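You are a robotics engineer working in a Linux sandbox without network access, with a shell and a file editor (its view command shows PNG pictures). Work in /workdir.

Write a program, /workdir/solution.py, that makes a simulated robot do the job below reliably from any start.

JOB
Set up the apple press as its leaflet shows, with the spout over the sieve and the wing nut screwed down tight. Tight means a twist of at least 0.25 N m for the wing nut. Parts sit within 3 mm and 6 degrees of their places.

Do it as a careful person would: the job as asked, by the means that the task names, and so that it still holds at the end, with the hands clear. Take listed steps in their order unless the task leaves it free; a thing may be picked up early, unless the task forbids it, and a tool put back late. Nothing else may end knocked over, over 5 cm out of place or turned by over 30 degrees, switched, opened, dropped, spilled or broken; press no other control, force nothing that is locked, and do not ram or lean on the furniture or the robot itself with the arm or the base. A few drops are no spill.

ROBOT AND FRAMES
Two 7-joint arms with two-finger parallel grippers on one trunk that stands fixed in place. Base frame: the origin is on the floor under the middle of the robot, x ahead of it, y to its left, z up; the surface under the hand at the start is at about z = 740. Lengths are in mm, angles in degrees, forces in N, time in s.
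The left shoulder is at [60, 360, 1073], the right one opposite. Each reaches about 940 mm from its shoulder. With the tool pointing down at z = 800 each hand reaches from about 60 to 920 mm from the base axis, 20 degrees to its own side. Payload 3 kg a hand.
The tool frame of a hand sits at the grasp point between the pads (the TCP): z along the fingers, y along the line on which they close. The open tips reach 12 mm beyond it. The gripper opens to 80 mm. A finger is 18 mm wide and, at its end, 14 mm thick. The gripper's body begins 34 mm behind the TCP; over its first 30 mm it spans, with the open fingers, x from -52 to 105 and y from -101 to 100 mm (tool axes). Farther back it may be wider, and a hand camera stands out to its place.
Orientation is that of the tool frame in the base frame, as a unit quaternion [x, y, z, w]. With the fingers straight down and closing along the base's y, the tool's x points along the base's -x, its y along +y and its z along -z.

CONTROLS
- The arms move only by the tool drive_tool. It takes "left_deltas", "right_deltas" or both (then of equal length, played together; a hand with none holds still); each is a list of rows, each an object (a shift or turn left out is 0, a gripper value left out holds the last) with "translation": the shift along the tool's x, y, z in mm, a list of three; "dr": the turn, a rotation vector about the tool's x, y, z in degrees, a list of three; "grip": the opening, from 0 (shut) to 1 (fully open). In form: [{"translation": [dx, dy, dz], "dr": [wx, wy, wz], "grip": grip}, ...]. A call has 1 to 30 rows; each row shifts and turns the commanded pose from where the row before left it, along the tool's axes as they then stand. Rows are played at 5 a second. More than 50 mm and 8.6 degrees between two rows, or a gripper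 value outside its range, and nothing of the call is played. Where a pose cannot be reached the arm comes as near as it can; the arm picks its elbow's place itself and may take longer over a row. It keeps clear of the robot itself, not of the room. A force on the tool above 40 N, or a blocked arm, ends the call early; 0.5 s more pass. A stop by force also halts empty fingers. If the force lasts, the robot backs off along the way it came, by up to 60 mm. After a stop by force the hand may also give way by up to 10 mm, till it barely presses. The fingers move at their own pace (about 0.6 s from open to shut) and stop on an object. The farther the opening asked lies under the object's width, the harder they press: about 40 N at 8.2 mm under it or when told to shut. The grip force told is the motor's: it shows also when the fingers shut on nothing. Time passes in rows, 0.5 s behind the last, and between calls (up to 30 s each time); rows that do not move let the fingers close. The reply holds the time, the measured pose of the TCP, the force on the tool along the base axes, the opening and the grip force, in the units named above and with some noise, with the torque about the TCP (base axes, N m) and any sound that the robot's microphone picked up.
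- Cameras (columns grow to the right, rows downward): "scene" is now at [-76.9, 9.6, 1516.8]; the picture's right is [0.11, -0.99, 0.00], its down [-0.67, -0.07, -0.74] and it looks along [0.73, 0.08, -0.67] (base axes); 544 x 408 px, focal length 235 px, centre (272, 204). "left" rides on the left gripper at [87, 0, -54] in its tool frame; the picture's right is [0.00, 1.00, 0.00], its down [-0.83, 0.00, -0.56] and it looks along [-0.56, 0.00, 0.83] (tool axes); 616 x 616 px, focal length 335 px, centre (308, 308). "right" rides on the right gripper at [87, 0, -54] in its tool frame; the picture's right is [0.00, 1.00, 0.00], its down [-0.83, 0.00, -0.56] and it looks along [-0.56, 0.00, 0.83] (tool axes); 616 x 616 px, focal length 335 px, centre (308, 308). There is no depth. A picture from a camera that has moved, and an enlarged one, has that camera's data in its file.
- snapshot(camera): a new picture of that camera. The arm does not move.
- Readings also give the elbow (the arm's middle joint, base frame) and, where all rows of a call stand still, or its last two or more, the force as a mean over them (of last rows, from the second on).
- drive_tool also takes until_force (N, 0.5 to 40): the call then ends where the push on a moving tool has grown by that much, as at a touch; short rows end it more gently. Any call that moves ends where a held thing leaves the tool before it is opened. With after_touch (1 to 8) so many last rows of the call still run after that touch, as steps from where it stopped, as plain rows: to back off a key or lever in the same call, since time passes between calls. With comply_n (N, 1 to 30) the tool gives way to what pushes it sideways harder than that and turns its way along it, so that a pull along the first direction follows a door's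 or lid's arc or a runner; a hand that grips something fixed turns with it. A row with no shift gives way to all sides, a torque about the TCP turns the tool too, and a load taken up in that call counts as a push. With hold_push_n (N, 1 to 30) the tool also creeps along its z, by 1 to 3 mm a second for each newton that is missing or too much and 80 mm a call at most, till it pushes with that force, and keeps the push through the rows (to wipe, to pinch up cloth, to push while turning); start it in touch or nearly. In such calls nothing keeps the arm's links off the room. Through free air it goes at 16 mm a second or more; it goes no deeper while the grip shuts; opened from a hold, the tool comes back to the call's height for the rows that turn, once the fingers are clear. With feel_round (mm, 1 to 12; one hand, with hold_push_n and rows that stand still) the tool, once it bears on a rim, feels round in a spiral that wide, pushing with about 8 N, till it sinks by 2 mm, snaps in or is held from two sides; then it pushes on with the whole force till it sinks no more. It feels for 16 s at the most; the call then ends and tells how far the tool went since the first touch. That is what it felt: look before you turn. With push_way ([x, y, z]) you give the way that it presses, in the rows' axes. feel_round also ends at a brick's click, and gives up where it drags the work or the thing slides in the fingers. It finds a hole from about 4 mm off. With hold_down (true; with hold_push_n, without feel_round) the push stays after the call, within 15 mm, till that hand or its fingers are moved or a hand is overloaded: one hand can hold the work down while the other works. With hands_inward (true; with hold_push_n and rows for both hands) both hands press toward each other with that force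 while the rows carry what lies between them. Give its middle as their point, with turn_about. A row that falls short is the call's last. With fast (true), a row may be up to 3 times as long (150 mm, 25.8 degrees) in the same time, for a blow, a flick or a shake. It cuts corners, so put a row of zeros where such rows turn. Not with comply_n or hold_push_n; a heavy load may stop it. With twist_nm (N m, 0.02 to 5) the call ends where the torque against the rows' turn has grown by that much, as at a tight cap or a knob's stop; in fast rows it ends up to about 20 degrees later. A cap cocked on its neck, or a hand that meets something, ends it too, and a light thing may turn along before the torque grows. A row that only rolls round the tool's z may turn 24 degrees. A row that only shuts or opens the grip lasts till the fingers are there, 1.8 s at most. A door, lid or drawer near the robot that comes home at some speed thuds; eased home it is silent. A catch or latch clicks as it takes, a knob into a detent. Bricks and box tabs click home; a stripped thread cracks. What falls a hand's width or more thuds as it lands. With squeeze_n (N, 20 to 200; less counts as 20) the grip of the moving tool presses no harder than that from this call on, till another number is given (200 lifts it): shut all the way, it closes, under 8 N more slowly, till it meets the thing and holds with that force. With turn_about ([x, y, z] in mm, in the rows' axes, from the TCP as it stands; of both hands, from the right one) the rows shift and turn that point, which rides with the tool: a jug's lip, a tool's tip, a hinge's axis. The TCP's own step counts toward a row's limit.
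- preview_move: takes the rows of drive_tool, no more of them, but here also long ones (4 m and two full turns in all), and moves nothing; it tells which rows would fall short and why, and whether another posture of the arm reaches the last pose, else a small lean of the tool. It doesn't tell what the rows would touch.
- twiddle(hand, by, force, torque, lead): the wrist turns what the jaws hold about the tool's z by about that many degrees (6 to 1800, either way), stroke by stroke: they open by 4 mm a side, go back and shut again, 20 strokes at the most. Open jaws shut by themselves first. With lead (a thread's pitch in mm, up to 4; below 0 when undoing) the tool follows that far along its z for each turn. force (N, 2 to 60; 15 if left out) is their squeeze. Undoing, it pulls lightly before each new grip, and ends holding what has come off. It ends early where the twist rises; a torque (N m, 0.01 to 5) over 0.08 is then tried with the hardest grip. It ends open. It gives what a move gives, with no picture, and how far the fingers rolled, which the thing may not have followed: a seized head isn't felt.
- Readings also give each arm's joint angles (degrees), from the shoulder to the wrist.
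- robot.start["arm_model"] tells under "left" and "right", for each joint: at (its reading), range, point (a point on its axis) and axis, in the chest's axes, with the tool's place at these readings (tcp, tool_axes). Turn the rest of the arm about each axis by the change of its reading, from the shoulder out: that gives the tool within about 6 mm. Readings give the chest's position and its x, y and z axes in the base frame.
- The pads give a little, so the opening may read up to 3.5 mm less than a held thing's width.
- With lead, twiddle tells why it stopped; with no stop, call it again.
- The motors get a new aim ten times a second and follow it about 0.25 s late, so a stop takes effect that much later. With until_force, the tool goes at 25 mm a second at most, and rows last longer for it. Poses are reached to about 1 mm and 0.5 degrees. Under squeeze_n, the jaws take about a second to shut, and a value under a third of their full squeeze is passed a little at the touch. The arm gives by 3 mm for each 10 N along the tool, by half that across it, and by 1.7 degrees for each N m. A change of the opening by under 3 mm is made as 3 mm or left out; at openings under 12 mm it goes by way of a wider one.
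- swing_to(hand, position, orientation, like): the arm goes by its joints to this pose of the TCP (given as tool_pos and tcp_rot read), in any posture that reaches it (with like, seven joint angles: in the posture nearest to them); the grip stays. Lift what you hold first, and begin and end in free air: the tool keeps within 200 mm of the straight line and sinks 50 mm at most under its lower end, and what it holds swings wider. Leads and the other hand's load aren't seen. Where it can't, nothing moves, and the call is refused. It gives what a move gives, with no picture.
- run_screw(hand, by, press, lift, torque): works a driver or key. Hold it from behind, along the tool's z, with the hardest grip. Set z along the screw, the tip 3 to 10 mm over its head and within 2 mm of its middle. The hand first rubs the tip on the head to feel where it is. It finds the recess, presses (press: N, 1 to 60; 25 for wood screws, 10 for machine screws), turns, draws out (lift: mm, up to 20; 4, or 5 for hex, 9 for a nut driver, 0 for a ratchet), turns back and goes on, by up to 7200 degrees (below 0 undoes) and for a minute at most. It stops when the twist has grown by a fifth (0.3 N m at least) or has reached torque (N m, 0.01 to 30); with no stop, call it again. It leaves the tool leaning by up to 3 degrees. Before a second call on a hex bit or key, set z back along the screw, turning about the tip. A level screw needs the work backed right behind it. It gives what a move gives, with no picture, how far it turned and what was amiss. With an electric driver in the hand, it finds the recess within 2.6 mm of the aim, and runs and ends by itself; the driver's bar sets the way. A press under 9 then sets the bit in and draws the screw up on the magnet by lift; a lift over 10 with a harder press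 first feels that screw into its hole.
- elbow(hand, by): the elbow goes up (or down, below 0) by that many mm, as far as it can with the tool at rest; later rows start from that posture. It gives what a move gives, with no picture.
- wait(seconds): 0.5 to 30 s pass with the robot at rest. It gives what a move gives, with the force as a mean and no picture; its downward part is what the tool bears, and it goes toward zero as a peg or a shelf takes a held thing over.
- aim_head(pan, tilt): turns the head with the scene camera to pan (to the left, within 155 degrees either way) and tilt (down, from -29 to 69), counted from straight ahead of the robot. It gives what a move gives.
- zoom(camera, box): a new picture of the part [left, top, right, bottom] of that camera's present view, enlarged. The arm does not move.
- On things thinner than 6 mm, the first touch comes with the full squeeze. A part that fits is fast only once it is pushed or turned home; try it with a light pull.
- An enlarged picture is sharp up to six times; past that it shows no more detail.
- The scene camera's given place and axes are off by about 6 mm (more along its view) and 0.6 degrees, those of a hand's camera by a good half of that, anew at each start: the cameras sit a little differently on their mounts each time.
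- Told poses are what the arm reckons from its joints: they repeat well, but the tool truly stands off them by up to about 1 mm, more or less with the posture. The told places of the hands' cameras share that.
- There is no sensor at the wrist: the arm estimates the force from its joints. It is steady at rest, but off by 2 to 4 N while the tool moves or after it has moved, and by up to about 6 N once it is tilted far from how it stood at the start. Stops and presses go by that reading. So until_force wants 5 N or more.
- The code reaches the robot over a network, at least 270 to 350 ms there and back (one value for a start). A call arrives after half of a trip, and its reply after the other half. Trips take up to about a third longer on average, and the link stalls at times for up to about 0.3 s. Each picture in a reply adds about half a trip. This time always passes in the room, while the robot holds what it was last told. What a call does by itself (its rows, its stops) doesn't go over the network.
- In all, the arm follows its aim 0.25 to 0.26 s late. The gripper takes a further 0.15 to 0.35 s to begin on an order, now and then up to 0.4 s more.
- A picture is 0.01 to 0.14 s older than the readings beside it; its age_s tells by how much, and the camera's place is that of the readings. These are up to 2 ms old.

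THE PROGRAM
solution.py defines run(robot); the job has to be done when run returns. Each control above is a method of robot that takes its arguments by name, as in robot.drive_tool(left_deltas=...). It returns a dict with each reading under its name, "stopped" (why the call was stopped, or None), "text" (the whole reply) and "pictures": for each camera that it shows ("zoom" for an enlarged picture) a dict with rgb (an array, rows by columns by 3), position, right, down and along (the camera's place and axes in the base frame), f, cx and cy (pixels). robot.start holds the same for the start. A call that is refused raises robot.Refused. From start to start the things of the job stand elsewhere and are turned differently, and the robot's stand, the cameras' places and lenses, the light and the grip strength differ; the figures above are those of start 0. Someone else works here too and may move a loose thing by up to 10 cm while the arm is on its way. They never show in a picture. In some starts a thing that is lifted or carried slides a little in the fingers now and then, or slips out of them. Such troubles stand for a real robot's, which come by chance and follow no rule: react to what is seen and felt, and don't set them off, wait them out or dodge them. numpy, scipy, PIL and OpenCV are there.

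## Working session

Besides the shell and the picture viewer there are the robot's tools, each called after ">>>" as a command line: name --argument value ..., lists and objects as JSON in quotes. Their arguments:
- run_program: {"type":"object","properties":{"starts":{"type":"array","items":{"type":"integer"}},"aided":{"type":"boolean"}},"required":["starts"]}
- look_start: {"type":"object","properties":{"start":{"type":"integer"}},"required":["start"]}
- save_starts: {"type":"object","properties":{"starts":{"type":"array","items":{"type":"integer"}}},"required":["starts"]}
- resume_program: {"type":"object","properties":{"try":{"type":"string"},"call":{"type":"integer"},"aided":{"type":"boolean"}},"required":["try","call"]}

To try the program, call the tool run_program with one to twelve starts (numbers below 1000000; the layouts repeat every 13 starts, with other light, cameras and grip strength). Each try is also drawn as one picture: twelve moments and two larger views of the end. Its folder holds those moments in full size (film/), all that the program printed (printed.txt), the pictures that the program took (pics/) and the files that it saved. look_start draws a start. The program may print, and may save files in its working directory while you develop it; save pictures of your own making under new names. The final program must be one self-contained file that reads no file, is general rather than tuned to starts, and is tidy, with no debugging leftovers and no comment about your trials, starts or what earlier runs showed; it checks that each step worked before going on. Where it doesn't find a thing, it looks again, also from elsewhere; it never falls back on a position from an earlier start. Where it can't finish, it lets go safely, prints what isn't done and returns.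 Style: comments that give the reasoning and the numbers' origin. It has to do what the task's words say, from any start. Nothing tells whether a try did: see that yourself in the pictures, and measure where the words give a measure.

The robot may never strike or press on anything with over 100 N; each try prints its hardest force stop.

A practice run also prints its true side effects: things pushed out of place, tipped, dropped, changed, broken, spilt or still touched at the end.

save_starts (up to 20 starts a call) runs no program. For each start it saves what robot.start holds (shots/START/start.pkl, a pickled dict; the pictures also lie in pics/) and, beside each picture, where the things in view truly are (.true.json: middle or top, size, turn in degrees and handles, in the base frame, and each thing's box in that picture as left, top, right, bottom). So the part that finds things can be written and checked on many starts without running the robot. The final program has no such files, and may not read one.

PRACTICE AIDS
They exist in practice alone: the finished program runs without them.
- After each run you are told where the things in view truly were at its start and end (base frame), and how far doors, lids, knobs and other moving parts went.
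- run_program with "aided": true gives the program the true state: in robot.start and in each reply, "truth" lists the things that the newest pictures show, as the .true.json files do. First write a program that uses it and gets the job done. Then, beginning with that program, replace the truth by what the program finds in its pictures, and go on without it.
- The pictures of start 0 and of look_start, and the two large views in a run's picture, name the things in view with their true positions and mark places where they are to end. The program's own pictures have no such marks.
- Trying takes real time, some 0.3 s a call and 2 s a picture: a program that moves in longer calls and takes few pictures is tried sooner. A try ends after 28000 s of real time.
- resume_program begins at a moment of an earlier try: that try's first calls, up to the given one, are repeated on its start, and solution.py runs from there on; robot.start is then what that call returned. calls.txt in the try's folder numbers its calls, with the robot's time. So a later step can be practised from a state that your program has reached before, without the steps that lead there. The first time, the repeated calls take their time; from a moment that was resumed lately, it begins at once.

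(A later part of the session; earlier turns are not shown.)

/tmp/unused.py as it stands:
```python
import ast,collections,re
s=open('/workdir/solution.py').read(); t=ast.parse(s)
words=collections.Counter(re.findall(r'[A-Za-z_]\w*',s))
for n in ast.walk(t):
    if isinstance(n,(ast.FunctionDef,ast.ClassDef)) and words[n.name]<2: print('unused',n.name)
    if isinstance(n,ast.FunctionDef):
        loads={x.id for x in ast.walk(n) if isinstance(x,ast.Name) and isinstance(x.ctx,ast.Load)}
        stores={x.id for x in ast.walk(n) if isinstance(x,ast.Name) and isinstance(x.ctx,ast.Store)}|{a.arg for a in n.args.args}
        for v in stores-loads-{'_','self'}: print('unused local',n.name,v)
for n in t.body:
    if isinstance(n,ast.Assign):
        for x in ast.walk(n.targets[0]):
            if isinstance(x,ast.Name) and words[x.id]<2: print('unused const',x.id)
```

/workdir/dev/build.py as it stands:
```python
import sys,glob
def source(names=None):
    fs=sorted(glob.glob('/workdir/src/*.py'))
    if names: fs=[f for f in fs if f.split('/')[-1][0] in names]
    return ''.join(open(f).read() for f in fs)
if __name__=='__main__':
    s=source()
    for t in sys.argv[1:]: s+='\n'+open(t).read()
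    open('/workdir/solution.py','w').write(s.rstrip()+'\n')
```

```bash
cd /workdir && sed -n 1,401p src/d_vision.py; cat /tmp/wedge_nut.txt
```

```text
# ======================================================================================
# Vision: colours tell where to look, and a thing's edges, fitted to the picture, tell its pose.
# ======================================================================================
class View:
    """A picture, the camera's pose, and the camera's own hand: boxes in the frame in which the camera is at `mount`."""

    def __init__(self, picture, pose, boxes=(), mount=SAME):
        self.pose, self.f = pose, picture["f"]
        self.centre = np.array([picture["cx"], picture["cy"]]) - 0.5  # pixel middles lie at half numbers
        # In logarithms, a contrast doesn't depend on the light; the 25 keeps the grain of dark places down.
        self.rgb = cv2.GaussianBlur(np.asarray(picture["rgb"], np.float32) + 25, (0, 0), 0.8)
        self.tone = np.log(self.rgb)
        self.inside = np.pad(np.ones(np.array(self.tone.shape[:2]) - 8, np.uint8), 4)
        self.hand, self.free = Shape(), self.inside.copy()  # free: the pixels that show no hand
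        for box in boxes:
            self.hand.solid(rectangle(*box.T[0], *box.T[1]), *box.T[2], inv(mount))
            cv2.fillConvexPoly(self.free, cv2.convexHull(self.project(grid(*box.T), mount).round().astype(np.int32)), 0)
        green = self.tone[..., 1] - self.tone[..., [0, 2]].mean(2) > 0.05
        green &= self.tone[..., 1] - self.tone[..., 0] > 0.05
        relative = self.tone - np.median(self.tone[green] if green.any() else self.tone[0], axis=0)
        self.colours = np.dstack([relative[..., [0, 2]] - relative[..., [1]], relative.mean(2)])

    @property
    def eye(self):
        return self.pose[:3, 3]

    def project(self, points, pose=None):
        local = apply(inv(self.pose if pose is None else pose), points)
        return local[..., :2] / np.maximum(local[..., 2:], 1.0) * self.f + self.centre

    def pixel_size(self, point):
        return max(apply(inv(self.pose), point)[2], 20.0) / self.f

    def sample(self, image, pixels):
        u, v = np.moveaxis(np.rint(pixels).astype(int), -1, 0)
        return image[np.clip(v, 0, image.shape[0] - 1), np.clip(u, 0, image.shape[1] - 1)]

    def sees(self, points):
        return self.sample(self.free, self.project(points)) > 0

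    def shows(self, colour, points):
        values = self.sample(self.colours, self.project(points))
        return ((values > colour[0]) & (values < colour[1])).all(-1)


def outline(shape, T, view, others=()):
    """The edges of a shape at T that show in the view, with the things `others` in the way: their points,
    their normals in the picture, how plainly each shows, and which are drawn lines."""
    E = shape.edges
    points = apply(T, E[:, :3])
    along, face_a, face_b = (E[:, k:k + 3] @ T[:3, :3].T for k in (3, 6, 9))
    sight, rounding = view.eye - points, E[:, 12]
    front_a, front_b = ((face * sight).sum(1) > rounding for face in (face_a, face_b))
    # A rounded edge shows where the line of sight grazes it, or, if it is narrow, between two visible faces.
    grazed = front_a ^ front_b
    outward = np.cross(along, sight)
    sine = np.minimum(rounding / np.maximum(norm(outward), 1e-9), 1.0)[:, None]
    outward, facing = unit(outward), unit(np.cross(outward, along))
    outward *= np.where((outward * (face_a + face_b)).sum(1) < 0, -1, 1)[:, None]
    points = points + rounding[:, None] * np.where(grazed[:, None], outward * np.sqrt(1 - sine ** 2) + facing * sine,
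                                                   unit(face_a + face_b))
    shown = (grazed | front_a & (rounding < 3)) & (view.sample(view.inside, view.project(points)) > 0)
    for thing, pose in ((view.hand, view.pose), (shape, T), *others):
        shown[shown] = ~thing.hides(pose, points[shown], view.eye)
    points, drawn = points[shown], E[shown, 13] > 0
    tangent = view.project(points + along[shown] * 0.1) - view.project(points)
    foreshortening = norm(np.cross(along[shown], unit(sight[shown])))
    return points, unit(tangent[:, ::-1] * (1, -1)), np.where(grazed[shown] | drawn, 1.0, 0.4) * foreshortening, drawn


def edge_count(shape, T, views, others=()):
    return sum(len(outline(shape, T, view, others)[0]) for view in views)


def nearest_edges(view, pixels, normals, drawn, reach):
    """Searches along each normal, reach pixels each way, for a step of colour (or a red line): its offset and strength."""
    offsets = span(reach.max() + 3, 0.5)
    profile = 0
    for aside in (-1.5, 0, 1.5):
        at = pixels + aside * normals[:, ::-1] * (1, -1) * ~drawn[:, None]
        at = (at[:, None] + normals[:, None] * offsets[:, None]).astype(np.float32)
        profile = profile + cv2.remap(view.rgb, at[..., 0], at[..., 1], cv2.INTER_LINEAR,
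                                      borderMode=cv2.BORDER_REPLICATE) / 3
    profile = profile / profile.mean(1, keepdims=True)  # not logarithms: they would shift a blurred edge
    change = profile[:, 6:-4] - profile[:, 4:-6]
    grey = change.mean(2, keepdims=True)
    step = np.sqrt(grey[..., 0] ** 2 + 4 * ((change - grey) ** 2).sum(2))  # hue counts double: shadows have little
    red = profile[..., 0] - profile[..., 1]
    strength = np.where(drawn[:, None], np.maximum(2 * red[:, 5:-5] - red[:, :-10] - red[:, 10:], 0), step)
    offsets, middle = offsets[6:-6], strength[:, 1:-1]
    near = np.abs(offsets) / reach[:, None]
    peaks = (middle >= strength[:, 2:]) & (middle > strength[:, :-2]) & (near <= 1)
    merit = peaks * np.sqrt(middle) * np.exp(-1.4 * near ** 2)
    best = merit.argmax(1)
    a, b, c = (strength[np.arange(len(best)), best + k] for k in range(3))
    return offsets[best] + 0.25 * (a - c) / np.minimum(a - 2 * b + c, -1e-6), b * (merit.max(1) > 0)


def adjust(scene, spread, windows):
    """Robust least squares on edges.  scene(x) lists (shape, pose, view, camera pose, things in the way); x starts
    at 0 and is expected within spread; windows are the shrinking distances (mm) within which edges are looked for.
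    Returns x and the share of the edges in view that were found where the fit has them."""
    spread = np.array(spread, float)
    x, share = np.zeros(len(spread)), 0.0
    for window in windows:
        found, expected = {}, 0.0
        for k, (shape, T, view, camera, others) in enumerate(scene(x)):
            view.pose = camera
            points, normals, weights, drawn = outline(shape, T, view, others)
            if len(points) < 8:
                continue
            size, pixels = view.pixel_size(points.mean(0)), view.project(points)
            # Where a thing has drawn lines, its other edges are lumpy cloth: four times less exact.
            loose = np.where(drawn | ~shape.edges[:, 13].any(), 1.0, 4.0)
            reach = np.maximum(2, np.maximum(window, 0.6 * loose) / size)
            offsets, strength = nearest_edges(view, pixels, normals, drawn, reach)
            real = strength > 0.03  # the grain stays under this
            found[k] = [v[real] for v in (apply(inv(T), points), pixels + normals * offsets[:, None],
                                          normals * (size / loose[:, None]), weights,
                                          np.full(len(points), max(0.5, 0.6 * size)))]
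            expected += weights[real | (view.sample(view.rgb, pixels).min(1) < 265)].sum()  # glare swallows edges
        if not found:
            return x, 0.0

        def misfit(x):
            return np.concatenate([((view.project(apply(T, found[k][0]), camera) - found[k][1]) * found[k][2]).sum(1)
                                   for k, (_, T, view, camera, _) in enumerate(scene(x)) if k in found])

        weights, allowed = (np.concatenate([entry[k] for entry in found.values()]) for k in (3, 4))
        errors = misfit(x)
        J = np.stack([(misfit(x + step) - errors) / 0.01 for step in 0.01 * np.eye(len(x))], 1)
        for _ in range(3):
            w = weights / 0.3 ** 2 / (1 + (errors / (0.25 * window)) ** 2)  # an edge is good to 0.3 mm
            step = np.linalg.solve(J.T @ (J * w[:, None]) + np.diag(spread ** -2), J.T @ (errors * w) + x / spread ** 2)
            x, errors = x - step, errors - J @ step
        share = weights[np.abs(errors) < allowed].sum() / (expected + 4)  # a few edges prove little
    return x, share


def fit(shape, T, views, spread, others=(), frame=None, windows=(2.5, 1.5, 1.0, 0.7)):
    """Refines a pose.  spread: how far it may be off, along and about the axes of `frame` (level, if left out)."""
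    frame = shift(*T[:3, 3]) if frame is None else frame
    local = inv(frame) @ T

    def scene(x):
        return [(shape, frame @ nudged(SAME, x) @ local, view, view.pose, others) for view in views]

    x, share = adjust(scene, spread, windows)
    return scene(x)[0][1], share


def contrast_met(shape, poses, shifts, view, cell, others=(), most=200):
    """For each of the poses and each of its shifts: how much contrast up to `most` of the shape's edge points meet,
    in the picture scaled to cell mm a pixel."""
    shifts = np.broadcast_to(shifts, (len(poses), *shifts.shape[-2:]))
    middles = view.project(apply(poses[0], shape.middle) + shifts[0])
    size = view.pixel_size(apply(poses[0], shape.middle) + shifts[0].mean(0))
    margin = (1.3 * shape.radius + 25) / size
    low, high = (np.clip(v, 0, view.tone.shape[1::-1]).astype(int) for v in (middles.min(0) - margin, middles.max(0) + margin))
    scores = np.zeros(shifts.shape[:2])
    if (high - low).min() < 24:
        return scores
    scale = min(1.0, size / cell)
    small = cv2.resize(view.tone[low[1]:high[1], low[0]:high[0]], None, fx=scale, fy=scale, interpolation=cv2.INTER_AREA)
    small = cv2.GaussianBlur(small, (0, 0), 0.6)
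    down, right = np.gradient(small + (small - small.mean(2, keepdims=True)), axis=(0, 1))
    # Eight maps of the contrast across each direction, less that along it, and a ninth of red lines.
    maps = [norm(right * c + down * s) for c, s in arc(1.0, count=16)[:8].astype(np.float32)]
    maps = [np.maximum(maps[k] - maps[k - 4], 0) for k in range(8)]
    red = small[..., 0] - small[..., 1]
    maps.append(3 * np.maximum(red - cv2.GaussianBlur(red, (0, 0), 3), 0))
    maps = np.stack([cv2.GaussianBlur(m / (m + 0.08), (0, 0), 0.8) for m in maps])
    maps[:, [0, -1]] = maps[:, :, [0, -1]] = 0
    for k, T in enumerate(poses):
        points, normals, weights, drawn = (v[::1 + len(v) // most] for v in outline(shape, T, view, others))
        layer = np.where(drawn, 8, np.rint(np.arctan2(normals[:, 1], normals[:, 0]) * 8 / np.pi).astype(int) % 8)
        pixels = (view.project(points + shifts[k][:, None]) - low + 0.5) * scale
        u, v = np.moveaxis(np.clip(pixels, 0, np.array(maps.shape[:0:-1]) - 1).astype(int), -1, 0)
        scores[k] = maps[layer, v, u] @ np.sqrt(weights) / (np.sqrt(weights).sum() + most / 20)
    return scores


def scan(shape, poses, shifts, views, cell, others=(), handicap=0.0):
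    """Tries each of the poses with each of the shifts, and returns the one whose edges meet the most contrast."""
    scores = sum(contrast_met(shape, poses, shifts, view, cell, others) for view in views) - handicap
    i, j = np.unravel_index(scores.argmax(), scores.shape)
    return shift(*shifts[j]) @ poses[i]


def spun(kind, T, rotvecs):
    """The pose turned about the thing's middle by each of the rotation vectors.
    The pan turns about its hub: its rim then scores the same at every angle, and the spout decides."""
    about = shift(*apply(T, kind.shape.middle * (0, 0, 1) if kind is PAN else kind.shape.middle))
    return [about @ turn(rotvec) @ inv(about) @ T for rotvec in rotvecs]


def locate(kind, T, views, within, turned, others=(), rise=0.05):
    """The pose of a thing that rests within so many mm and degrees of T, and the share of its edges found."""
    stages = [(max(1.0, within / 10), within, turned)]
    if stages[0][0] > 1.0 or kind is BAG:
        stages.append((0.5, 3.0, 7.0) if kind is BAG else (1.0, 4.0, 9.0))  # the seam's zigzag is fine
    for cell, within, turned in stages:
        poses = spun(kind, T, np.outer(span(min(turned, kind.period / 2), 3.0 * cell), EZ))
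        steps = span(within, 1.5 * cell)
        T = scan(kind.shape, poses, grid(steps, steps, [0]), views[:1], cell, others)
    return fit(kind.shape, T, views, (3, 3, rise, 0.01, 0.01, 5 if kind.period else 0.01), others)


CELL = 4.0  # mm, of the maps of the table
AREA = np.arange(360, 1120, CELL), np.arange(-800, 800, CELL)  # what the two hands can reach of it, and a margin


def colour_map(colour, height, views):
    """For each cell of the level cut at this height: the share of the views in which it has that colour."""
    cells = grid(*AREA, [TABLE_Z + height])
    seen = np.array([view.sees(cells) for view in views])
    share = (np.array([view.shows(colour, cells) for view in views]) & seen).sum(0) / np.maximum(seen.sum(0), 1)
    return share.reshape(len(AREA[0]), -1).astype(np.float32)


def table_map(views):
    """The cells of the table top: the convex hull of its large green patches."""
    green = ndimage.binary_opening(colour_map(TABLE_COLOUR, 0, views) > 0.6, np.ones((7, 7)))
    top = np.zeros(green.shape, np.uint8)
    if green.any():
        cv2.fillConvexPoly(top, cv2.convexHull(np.argwhere(green)[:, ::-1].astype(np.int32)), 1)
    return top > 0


def likely_places(kind, views, where, known, number):
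    """Poses on the cells `where`, and off the known things, at which the kind's footprint fits a patch of its colour.
    The best come first."""
    patch = colour_map(kind.colour, kind.cut, views)
    rest = shift(*-apply(kind.rest, kind.shape.middle)[:2]) @ kind.rest
    skin = apply(rest, kind.shape.skin)
    half = int(norm(skin[:, :2]).max() / CELL) + 4
    angles = np.arange(0, kind.period, 15) if kind.period > 90 else [0]
    scores = []
    for angle in angles:
        inside, hull = np.zeros((2, 2 * half + 1, 2 * half + 1), np.uint8)
        at = np.rint(apply(turn(angle * EZ), skin)[:, 1::-1] / CELL + half).astype(np.int32)
        inside[at[:, 1], at[:, 0]] = 1
        inside = cv2.morphologyEx(inside, cv2.MORPH_CLOSE, np.ones((3, 3), np.uint8))
        cv2.fillConvexPoly(hull, cv2.convexHull(at), 1)
        around = cv2.dilate(hull, np.ones((7, 7), np.uint8)) - hull
        scores.append(cv2.filter2D(patch, -1, (inside / inside.sum() - around / around.sum()).astype(np.float32)))
    best = np.max(scores, 0) * where
    peaks = np.argwhere((best == ndimage.maximum_filter(best, 9)) & (best > 0.1))
    poses = (flat_pose(AREA[0][i], AREA[1][j], TABLE_Z, angles[np.argmax([s[i, j] for s in scores])]) @ rest
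             for i, j in sorted(peaks, key=lambda at: -best[tuple(at)]))
    return list(itertools.islice((T for T in poses if not overlaps(kind, T, known, 0.3)), number))


def best_views(kind, T, views, others):
    """The views that show much of a thing at T from near by, the best first."""
    def merit(view):
        return edge_count(kind.shape, T, [view], others) / norm(view.eye - T[:3, 3]) ** 0.5

    merits = [merit(view) for view in views]
    return [views[k] for k in np.argsort(merits)[::-1] if merits[k] > 0.5 * max(merits)]


def colour_share(kind, T, views):
    """How much of a thing at T has its kind's colour."""
    points = apply(T, kind.shape.skin[::5] * 0.95 + kind.shape.middle * 0.05)
    return np.mean([view.shows(kind.colour, points)[view.sees(points)].mean() for view in views])


def detect(kind, views, where, known, number, together=3, rise=0.05):
    """Up to `number` poses of things of this kind that rest on the table and aren't among the known (shape, pose)."""
    found = []
    for T in likely_places(kind, views, where, known, number + 2):
        others = [(shape, pose) for shape, pose in known if norm(pose[:3, 3] - T[:3, 3]) < 300]
        good = best_views(kind, T, views, others)[:together]
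        if good:
            T, share = locate(kind, T, good, 18, 180, others, rise)
            found.append((share * min(1.0, 2 * colour_share(kind, T, good)), T))
    poses = []
    for share, T in sorted(found, key=lambda entry: -entry[0]):
        if share > 0.42 and not overlaps(kind, T, known + [(kind.shape, pose) for pose in poses], 0.05):
            poses.append(T)
    return poses[:number]


def attitudes(kind, tilts):
    """A thing's turns, 22.5 degrees apart, that tilt it by these angles from the way it rests."""
    round_ = kind.period < 90 or kind is PAN
    turns = []
    for tilt in tilts:
        count = max(1, round(16 * np.sin(np.radians(tilt))))
        for own in [0] if round_ else np.arange(count) * 360 / count:
            T = turn(tilt * EX) @ turn(own * EZ) @ kind.rest
            if lean_of(kind, righted(kind, T)) > tilt - 1:  # otherwise a smaller tilt looks the same
                turns += [turn(yaw * EZ) @ T for yaw in ([0] if round_ and count == 1 else np.arange(0, 360, 22.5))]
    return turns


def find_fallen(kind, views, spot, known, tilts):
    """A thing that has come to lie within 150 mm of the spot, on the table or on known things, tilted by about one
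    of these angles.  Returns its pose and how well the views bear it out (0 to 1)."""
    shape, step, half = kind.shape, 8.0, 36
    heights = np.full((2 * half + 1,) * 2, TABLE_Z)
    for other, pose in known:
        points = apply(pose, other.skin[other.skin[:, 2] < 81])  # nothing stays on the spindle's tip
        at = np.clip(np.rint((points[:, :2] - spot[:2]) / step).astype(int) + half, 0, 2 * half)
        np.maximum.at(heights, tuple(at.T), points[:, 2])

    def coloured(points):
        return np.mean([view.shows(kind.colour, points) for view in views], 0)

    # Only the 500 places that show its colour best are tried; the beaker has none, and gets the nearest.
    cells = grid(span(18, 1), span(18, 1)).astype(int) + half
    ground = np.c_[spot[:2] + (cells - half) * step, heights[tuple(cells.T)]]
    promise = coloured(ground[:, None] + grid(span(12, 12), span(12, 12), [8, 24])).mean(1) - norm(cells - half) / 100
    cells, ground = (v[np.argsort(-promise)[:500]] for v in (cells, ground))
    poses, shifts, colours = [], [], []
    for T in attitudes(kind, tilts):
        points = (shape.skin[::1 + len(shape.skin) // 240] - shape.middle) @ T[:3, :3].T
        under = cells[:, None] + np.rint(0.85 * points[:, :2] / step).astype(int)  # 0.85: room to slide into a gap
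        middles = np.c_[ground[:, :2], (heights[under[..., 0], under[..., 1]] - points[:, 2]).max(1)]
        poses.append(shift(*middles[0] - apply(T, shape.middle)) @ T)
        shifts.append(middles - middles[0])
        colours.append(coloured(middles[:, None] + 0.85 * points[::10]).mean(1))
    if not poses:
        return None, 0.0
    shifts = np.array(shifts)
    scores = np.mean([contrast_met(shape, poses, shifts, view, 3.5, most=80) for view in views], 0) + 0.15 * np.array(colours)
    turns = np.array(poses)[:, :3, :3]
    found = []
    for enough in (0.85, 0.8, 0.7, 0.65, 0.6, 0.6, 0.6, 0.6):
        i, j = np.unravel_index(scores.argmax(), scores.shape)
        found.append(settle(kind, shift(*shifts[i, j]) @ poses[i], views, known))
        alike = np.einsum("nij,ij->n", turns, turns[i]) > 1 + 2 * np.cos(np.radians(35))
        scores[np.ix_(alike, norm(ground - ground[j]) < 25)] = 0
        if max(merit for _, merit in found) > enough:
            break
    return max(found, key=lambda entry: entry[1])


def settle(kind, T, views, known):
    """Refines a pose that may be off by 12 mm and 12 degrees in every way.  Returns it, and how well it is borne out."""
    others = [(shape, pose) for shape, pose in known if norm(pose[:2, 3] - T[:2, 3]) < 220]
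    for cell in (2.4, 1.2, 0.6)[:3 if kind is BAG else 2]:  # the seam's zigzag is fine
        poses = spun(kind, T, grid(*[span(4 * cell, 4 * cell)] * 3))
        T = scan(kind.shape, poses, grid(*[span(4 * cell, 1.33 * cell)] * 3), views, cell, others)
        if kind in (PAN, CAGE):  # where the spout or the slats are
            angles = span(kind.period / 2 if cell > 2 else 9, 2 * cell)
            T = scan(kind.shape, spun(kind, T, np.outer(angles, T[:3, 2])), np.zeros((1, 3)), views, cell, others)
    T, share = fit(kind.shape, T, views, (4, 4, 4, 6, 6, 6), others, windows=(3.5, 2.5, 1.5, 1.0, 0.7))
    T = righted(kind, T)
    if lean_of(kind, T) < 6 and abs(apply(T, kind.shape.skin)[:, 2].min() - TABLE_Z) < 5:  # it rests on the table
        foot = T @ inv(kind.rest)
        resting = flat_pose(*foot[:2, 3], TABLE_Z, yaw_of(foot)) @ kind.rest
        T = fit(kind.shape, resting, views, (2, 2, 0.05, 0.01, 0.01, 3), others)[0]
    # What is mostly hidden, or lies inside another thing, fits by chance.
    shown, whole = (edge_count(kind.shape, T, views, hiding) for hiding in (others, ()))
    if overlaps(kind, T, others, 0.15, -2) or apply(T, kind.shape.skin)[:, 2].min() < TABLE_Z - 5:
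        return T, 0.0
    return T, share * min(1.0, 2 * shown / max(whole, 1))


def overlaps(kind, T, things, share, gap=2.0):
    points = apply(T, kind.shape.skin[::3])
    return any((shape.distance(pose, points) < gap).mean() > share for shape, pose in things if shape.solids)


def calibrate(shots, stand):
    """Where a hand camera truly sits, from its shots (view, tool pose) of the stand, which is roughly at `stand`.
    Returns the camera's pose in the tool's frame, the stand's pose and the share of edges found."""
    def solution(x):
        return CAMERA @ nudged(SAME, x[:6]), nudged(stand, np.r_[x[6:9], 0, 0, x[9]])

    def scene(x):
        mount, T = solution(x)
        return [(STAND.shape, T, view, shift(*wobble) @ tool @ mount, ())
                for (view, tool), wobble in zip(shots, x[10:].reshape(-1, 3))]

    # The task's figures: the mount is off by some 4 mm and 0.4 degrees, and the arm errs a little in each posture.
    spread = [4, 4, 4, 0.5, 0.5, 0.5, 8, 8, 0.3, 2] + [0.3] * 3 * len(shots)
    x, share = adjust(scene, spread, (12, 9, 7, 5, 4, 3, 2, 1.5, 1, 0.7))
    return *solution(x), share


def find_leaflet(views):
    """The leaflet's pose, or None.  It faces the robot, so its foot is a line with white behind and green in front."""
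    white, green = colour_map(LEAFLET_COLOUR, 0, views), colour_map(TABLE_COLOUR, 0, views)
    found = []
    for yaw in span(30, 2):
        behind, before = strips = np.zeros((2, 131, 131), np.float32)
        for strip, (x0, x1) in zip(strips, ((2, 24), (-24, -2))):
            corners = rectangle(x0, x1, -210, 210) @ turn(-yaw * EZ)[:2, :2]
            cv2.fillConvexPoly(strip, np.rint(corners[:, ::-1] / CELL + 65).astype(np.int32), 1)
            strip /= strip.sum()
        score = sum(cv2.filter2D(colour, -1, weights, borderType=cv2.BORDER_CONSTANT)
                    for colour, weights in ((white, 2 * behind - before), (green, before - behind)))
        i, j = np.unravel_index(score.argmax(), score.shape)
        found.append((score[i, j], flat_pose(AREA[0][i], AREA[1][j], TABLE_Z, yaw) @ shift(96.5)))
    score, pose = max(found, key=lambda entry: entry[0])
    return pose if score > 1.8 else None  # a perfect foot scores 3


nut 1 90 y-0.0 at[ -3. 102.] d584 ok 86s drag-nut@13:l14.3/0.5(59s) ->90
nut 3 90 y-0.0 at[-104.  102.] d484 ok 95s drag-nut@13:r13.7/0.1(69s) ->90
nut 10 90 y-0.0 at[ 107. -119.] d804 ok 68s drag-nut@13:r10.4/2.8(46s) ->90
nut 25 90 y-0.0 at[114.  23.] d764 ok 29s drag-nut@13:l15.3/2.8(14s) ->90 aside-nut@13:l1.4/1.0(7s) ->90 aside-nut@13:l7.6/1.0
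nut {'ok': 26}
```

```bash
cd /workdir && python3 dev/build.py && python3 -m pyflakes solution.py; python3 /tmp/unused.py; awk 'length>130' solution.py | wc -l; wc -l solution.py; grep -n -i "truth\|open(\|pickle\|debug\|log(\|trial\|start [0-9]\|TODO" solution.py; cp solution.py dev/keep/final_072.py; cat dev/endchk.py; head -3 /tmp/e61.txt
```

```text
unused run
0
2349 solution.py
412:        self.tone = np.log(self.rgb)
# end poses as reported: stand(x,y,yaw); then kind x y z yaw
import numpy as np,sys,re
PL={'k':[(0,-102.8,783)],'s':[(0,-102.8,803)],'p':[(0,-11.5,831)],'c':[(0,0,863)],'g':[(0,27.4,859),(0,-27.4,859)],'d':[(0,27.4,911),(0,-27.4,911)],'b':[(0,23,957),(0,-23,957),(23,0,937),(-23,0,937)],'l':[(0,0,977)],'n':[(0,0,1007)]}
for line in open(sys.argv[1]):
    name,rest=line.split(':'); items=rest.split(';'); sx,sy,syaw=map(float,items[0].split())
    P=[(i.split()[0],*map(float,i.split()[1:])) for i in items[1:]]
    a=np.radians(syaw); R=np.array([[np.cos(a),-np.sin(a)],[np.sin(a),np.cos(a)]])
    ax=(np.array([sx,sy])+R@(0,30)+np.array([p[1:3] for p in P if p[0]=='n'][0]))/2; out={}
    for k,x,y,z,yaw in P:
        p=np.r_[(np.array([x,y])-ax)@R,z]; e=np.linalg.norm(np.array(PL[k])-p,axis=1); j=e.argmin()
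        out[k+str(j)]=(e[j],(yaw-syaw+45)%90-45 if k in 'gdb' else (yaw-syaw+180)%360-180 if k=='p' else 0)
    w=sorted(out,key=lambda k:-out[k][0])[:3]; y=max(out,key=lambda k:abs(out[k][1]))
    print(name,len(out),'parts; worst mm',*[f'{k} {out[k][0]:.1f}' for k in w],'| worst deg',y,out[y][1])
1000:641 -29 94.5;k 714 -23 783 0;s 713 -23 803 0;p 622 -31 831 95;c 610 -31 863 0;g 583 -34 859 95;d 639 -30 911 -85;g 638 -30 859 -85;d 584 -35 911 95;b 613 -55 937 -175;b 633 -30 957 95;b 587 -33 957 -86;b 609 -9 937 -175;l 611 -32 977 0;n 611 -32 1007 0
1001:657 26 -89;k 584 24 783 0;s 583 25 803 0;p 676 27 831 -89;c 687 27 863 0;g 660 27 859 90;d 659 26 911 91;g 714 29 859 -88;d 714 28 911 -89;b 687 50 937 2;b 710 27 957 90;b 688 4 937 -179;b 665 26 957 92;l 687 27 977 0;n 687 27 1007 0
1002:580 90 -96;k 507 98 783 0;s 507 98 803 0;p 599 87 831 -96;c 611 87 863 0;g 582 90 859 85;d 583 90 911 84;g 637 84 859 -96;d 638 84 911 -96;b 588 91 957 -96;b 613 109 937 173;b 608 63 937 173;b 634 83 957 83;l 611 87 977 0;n 610 87 1007 0
python3.13: No module named pyflakes
```

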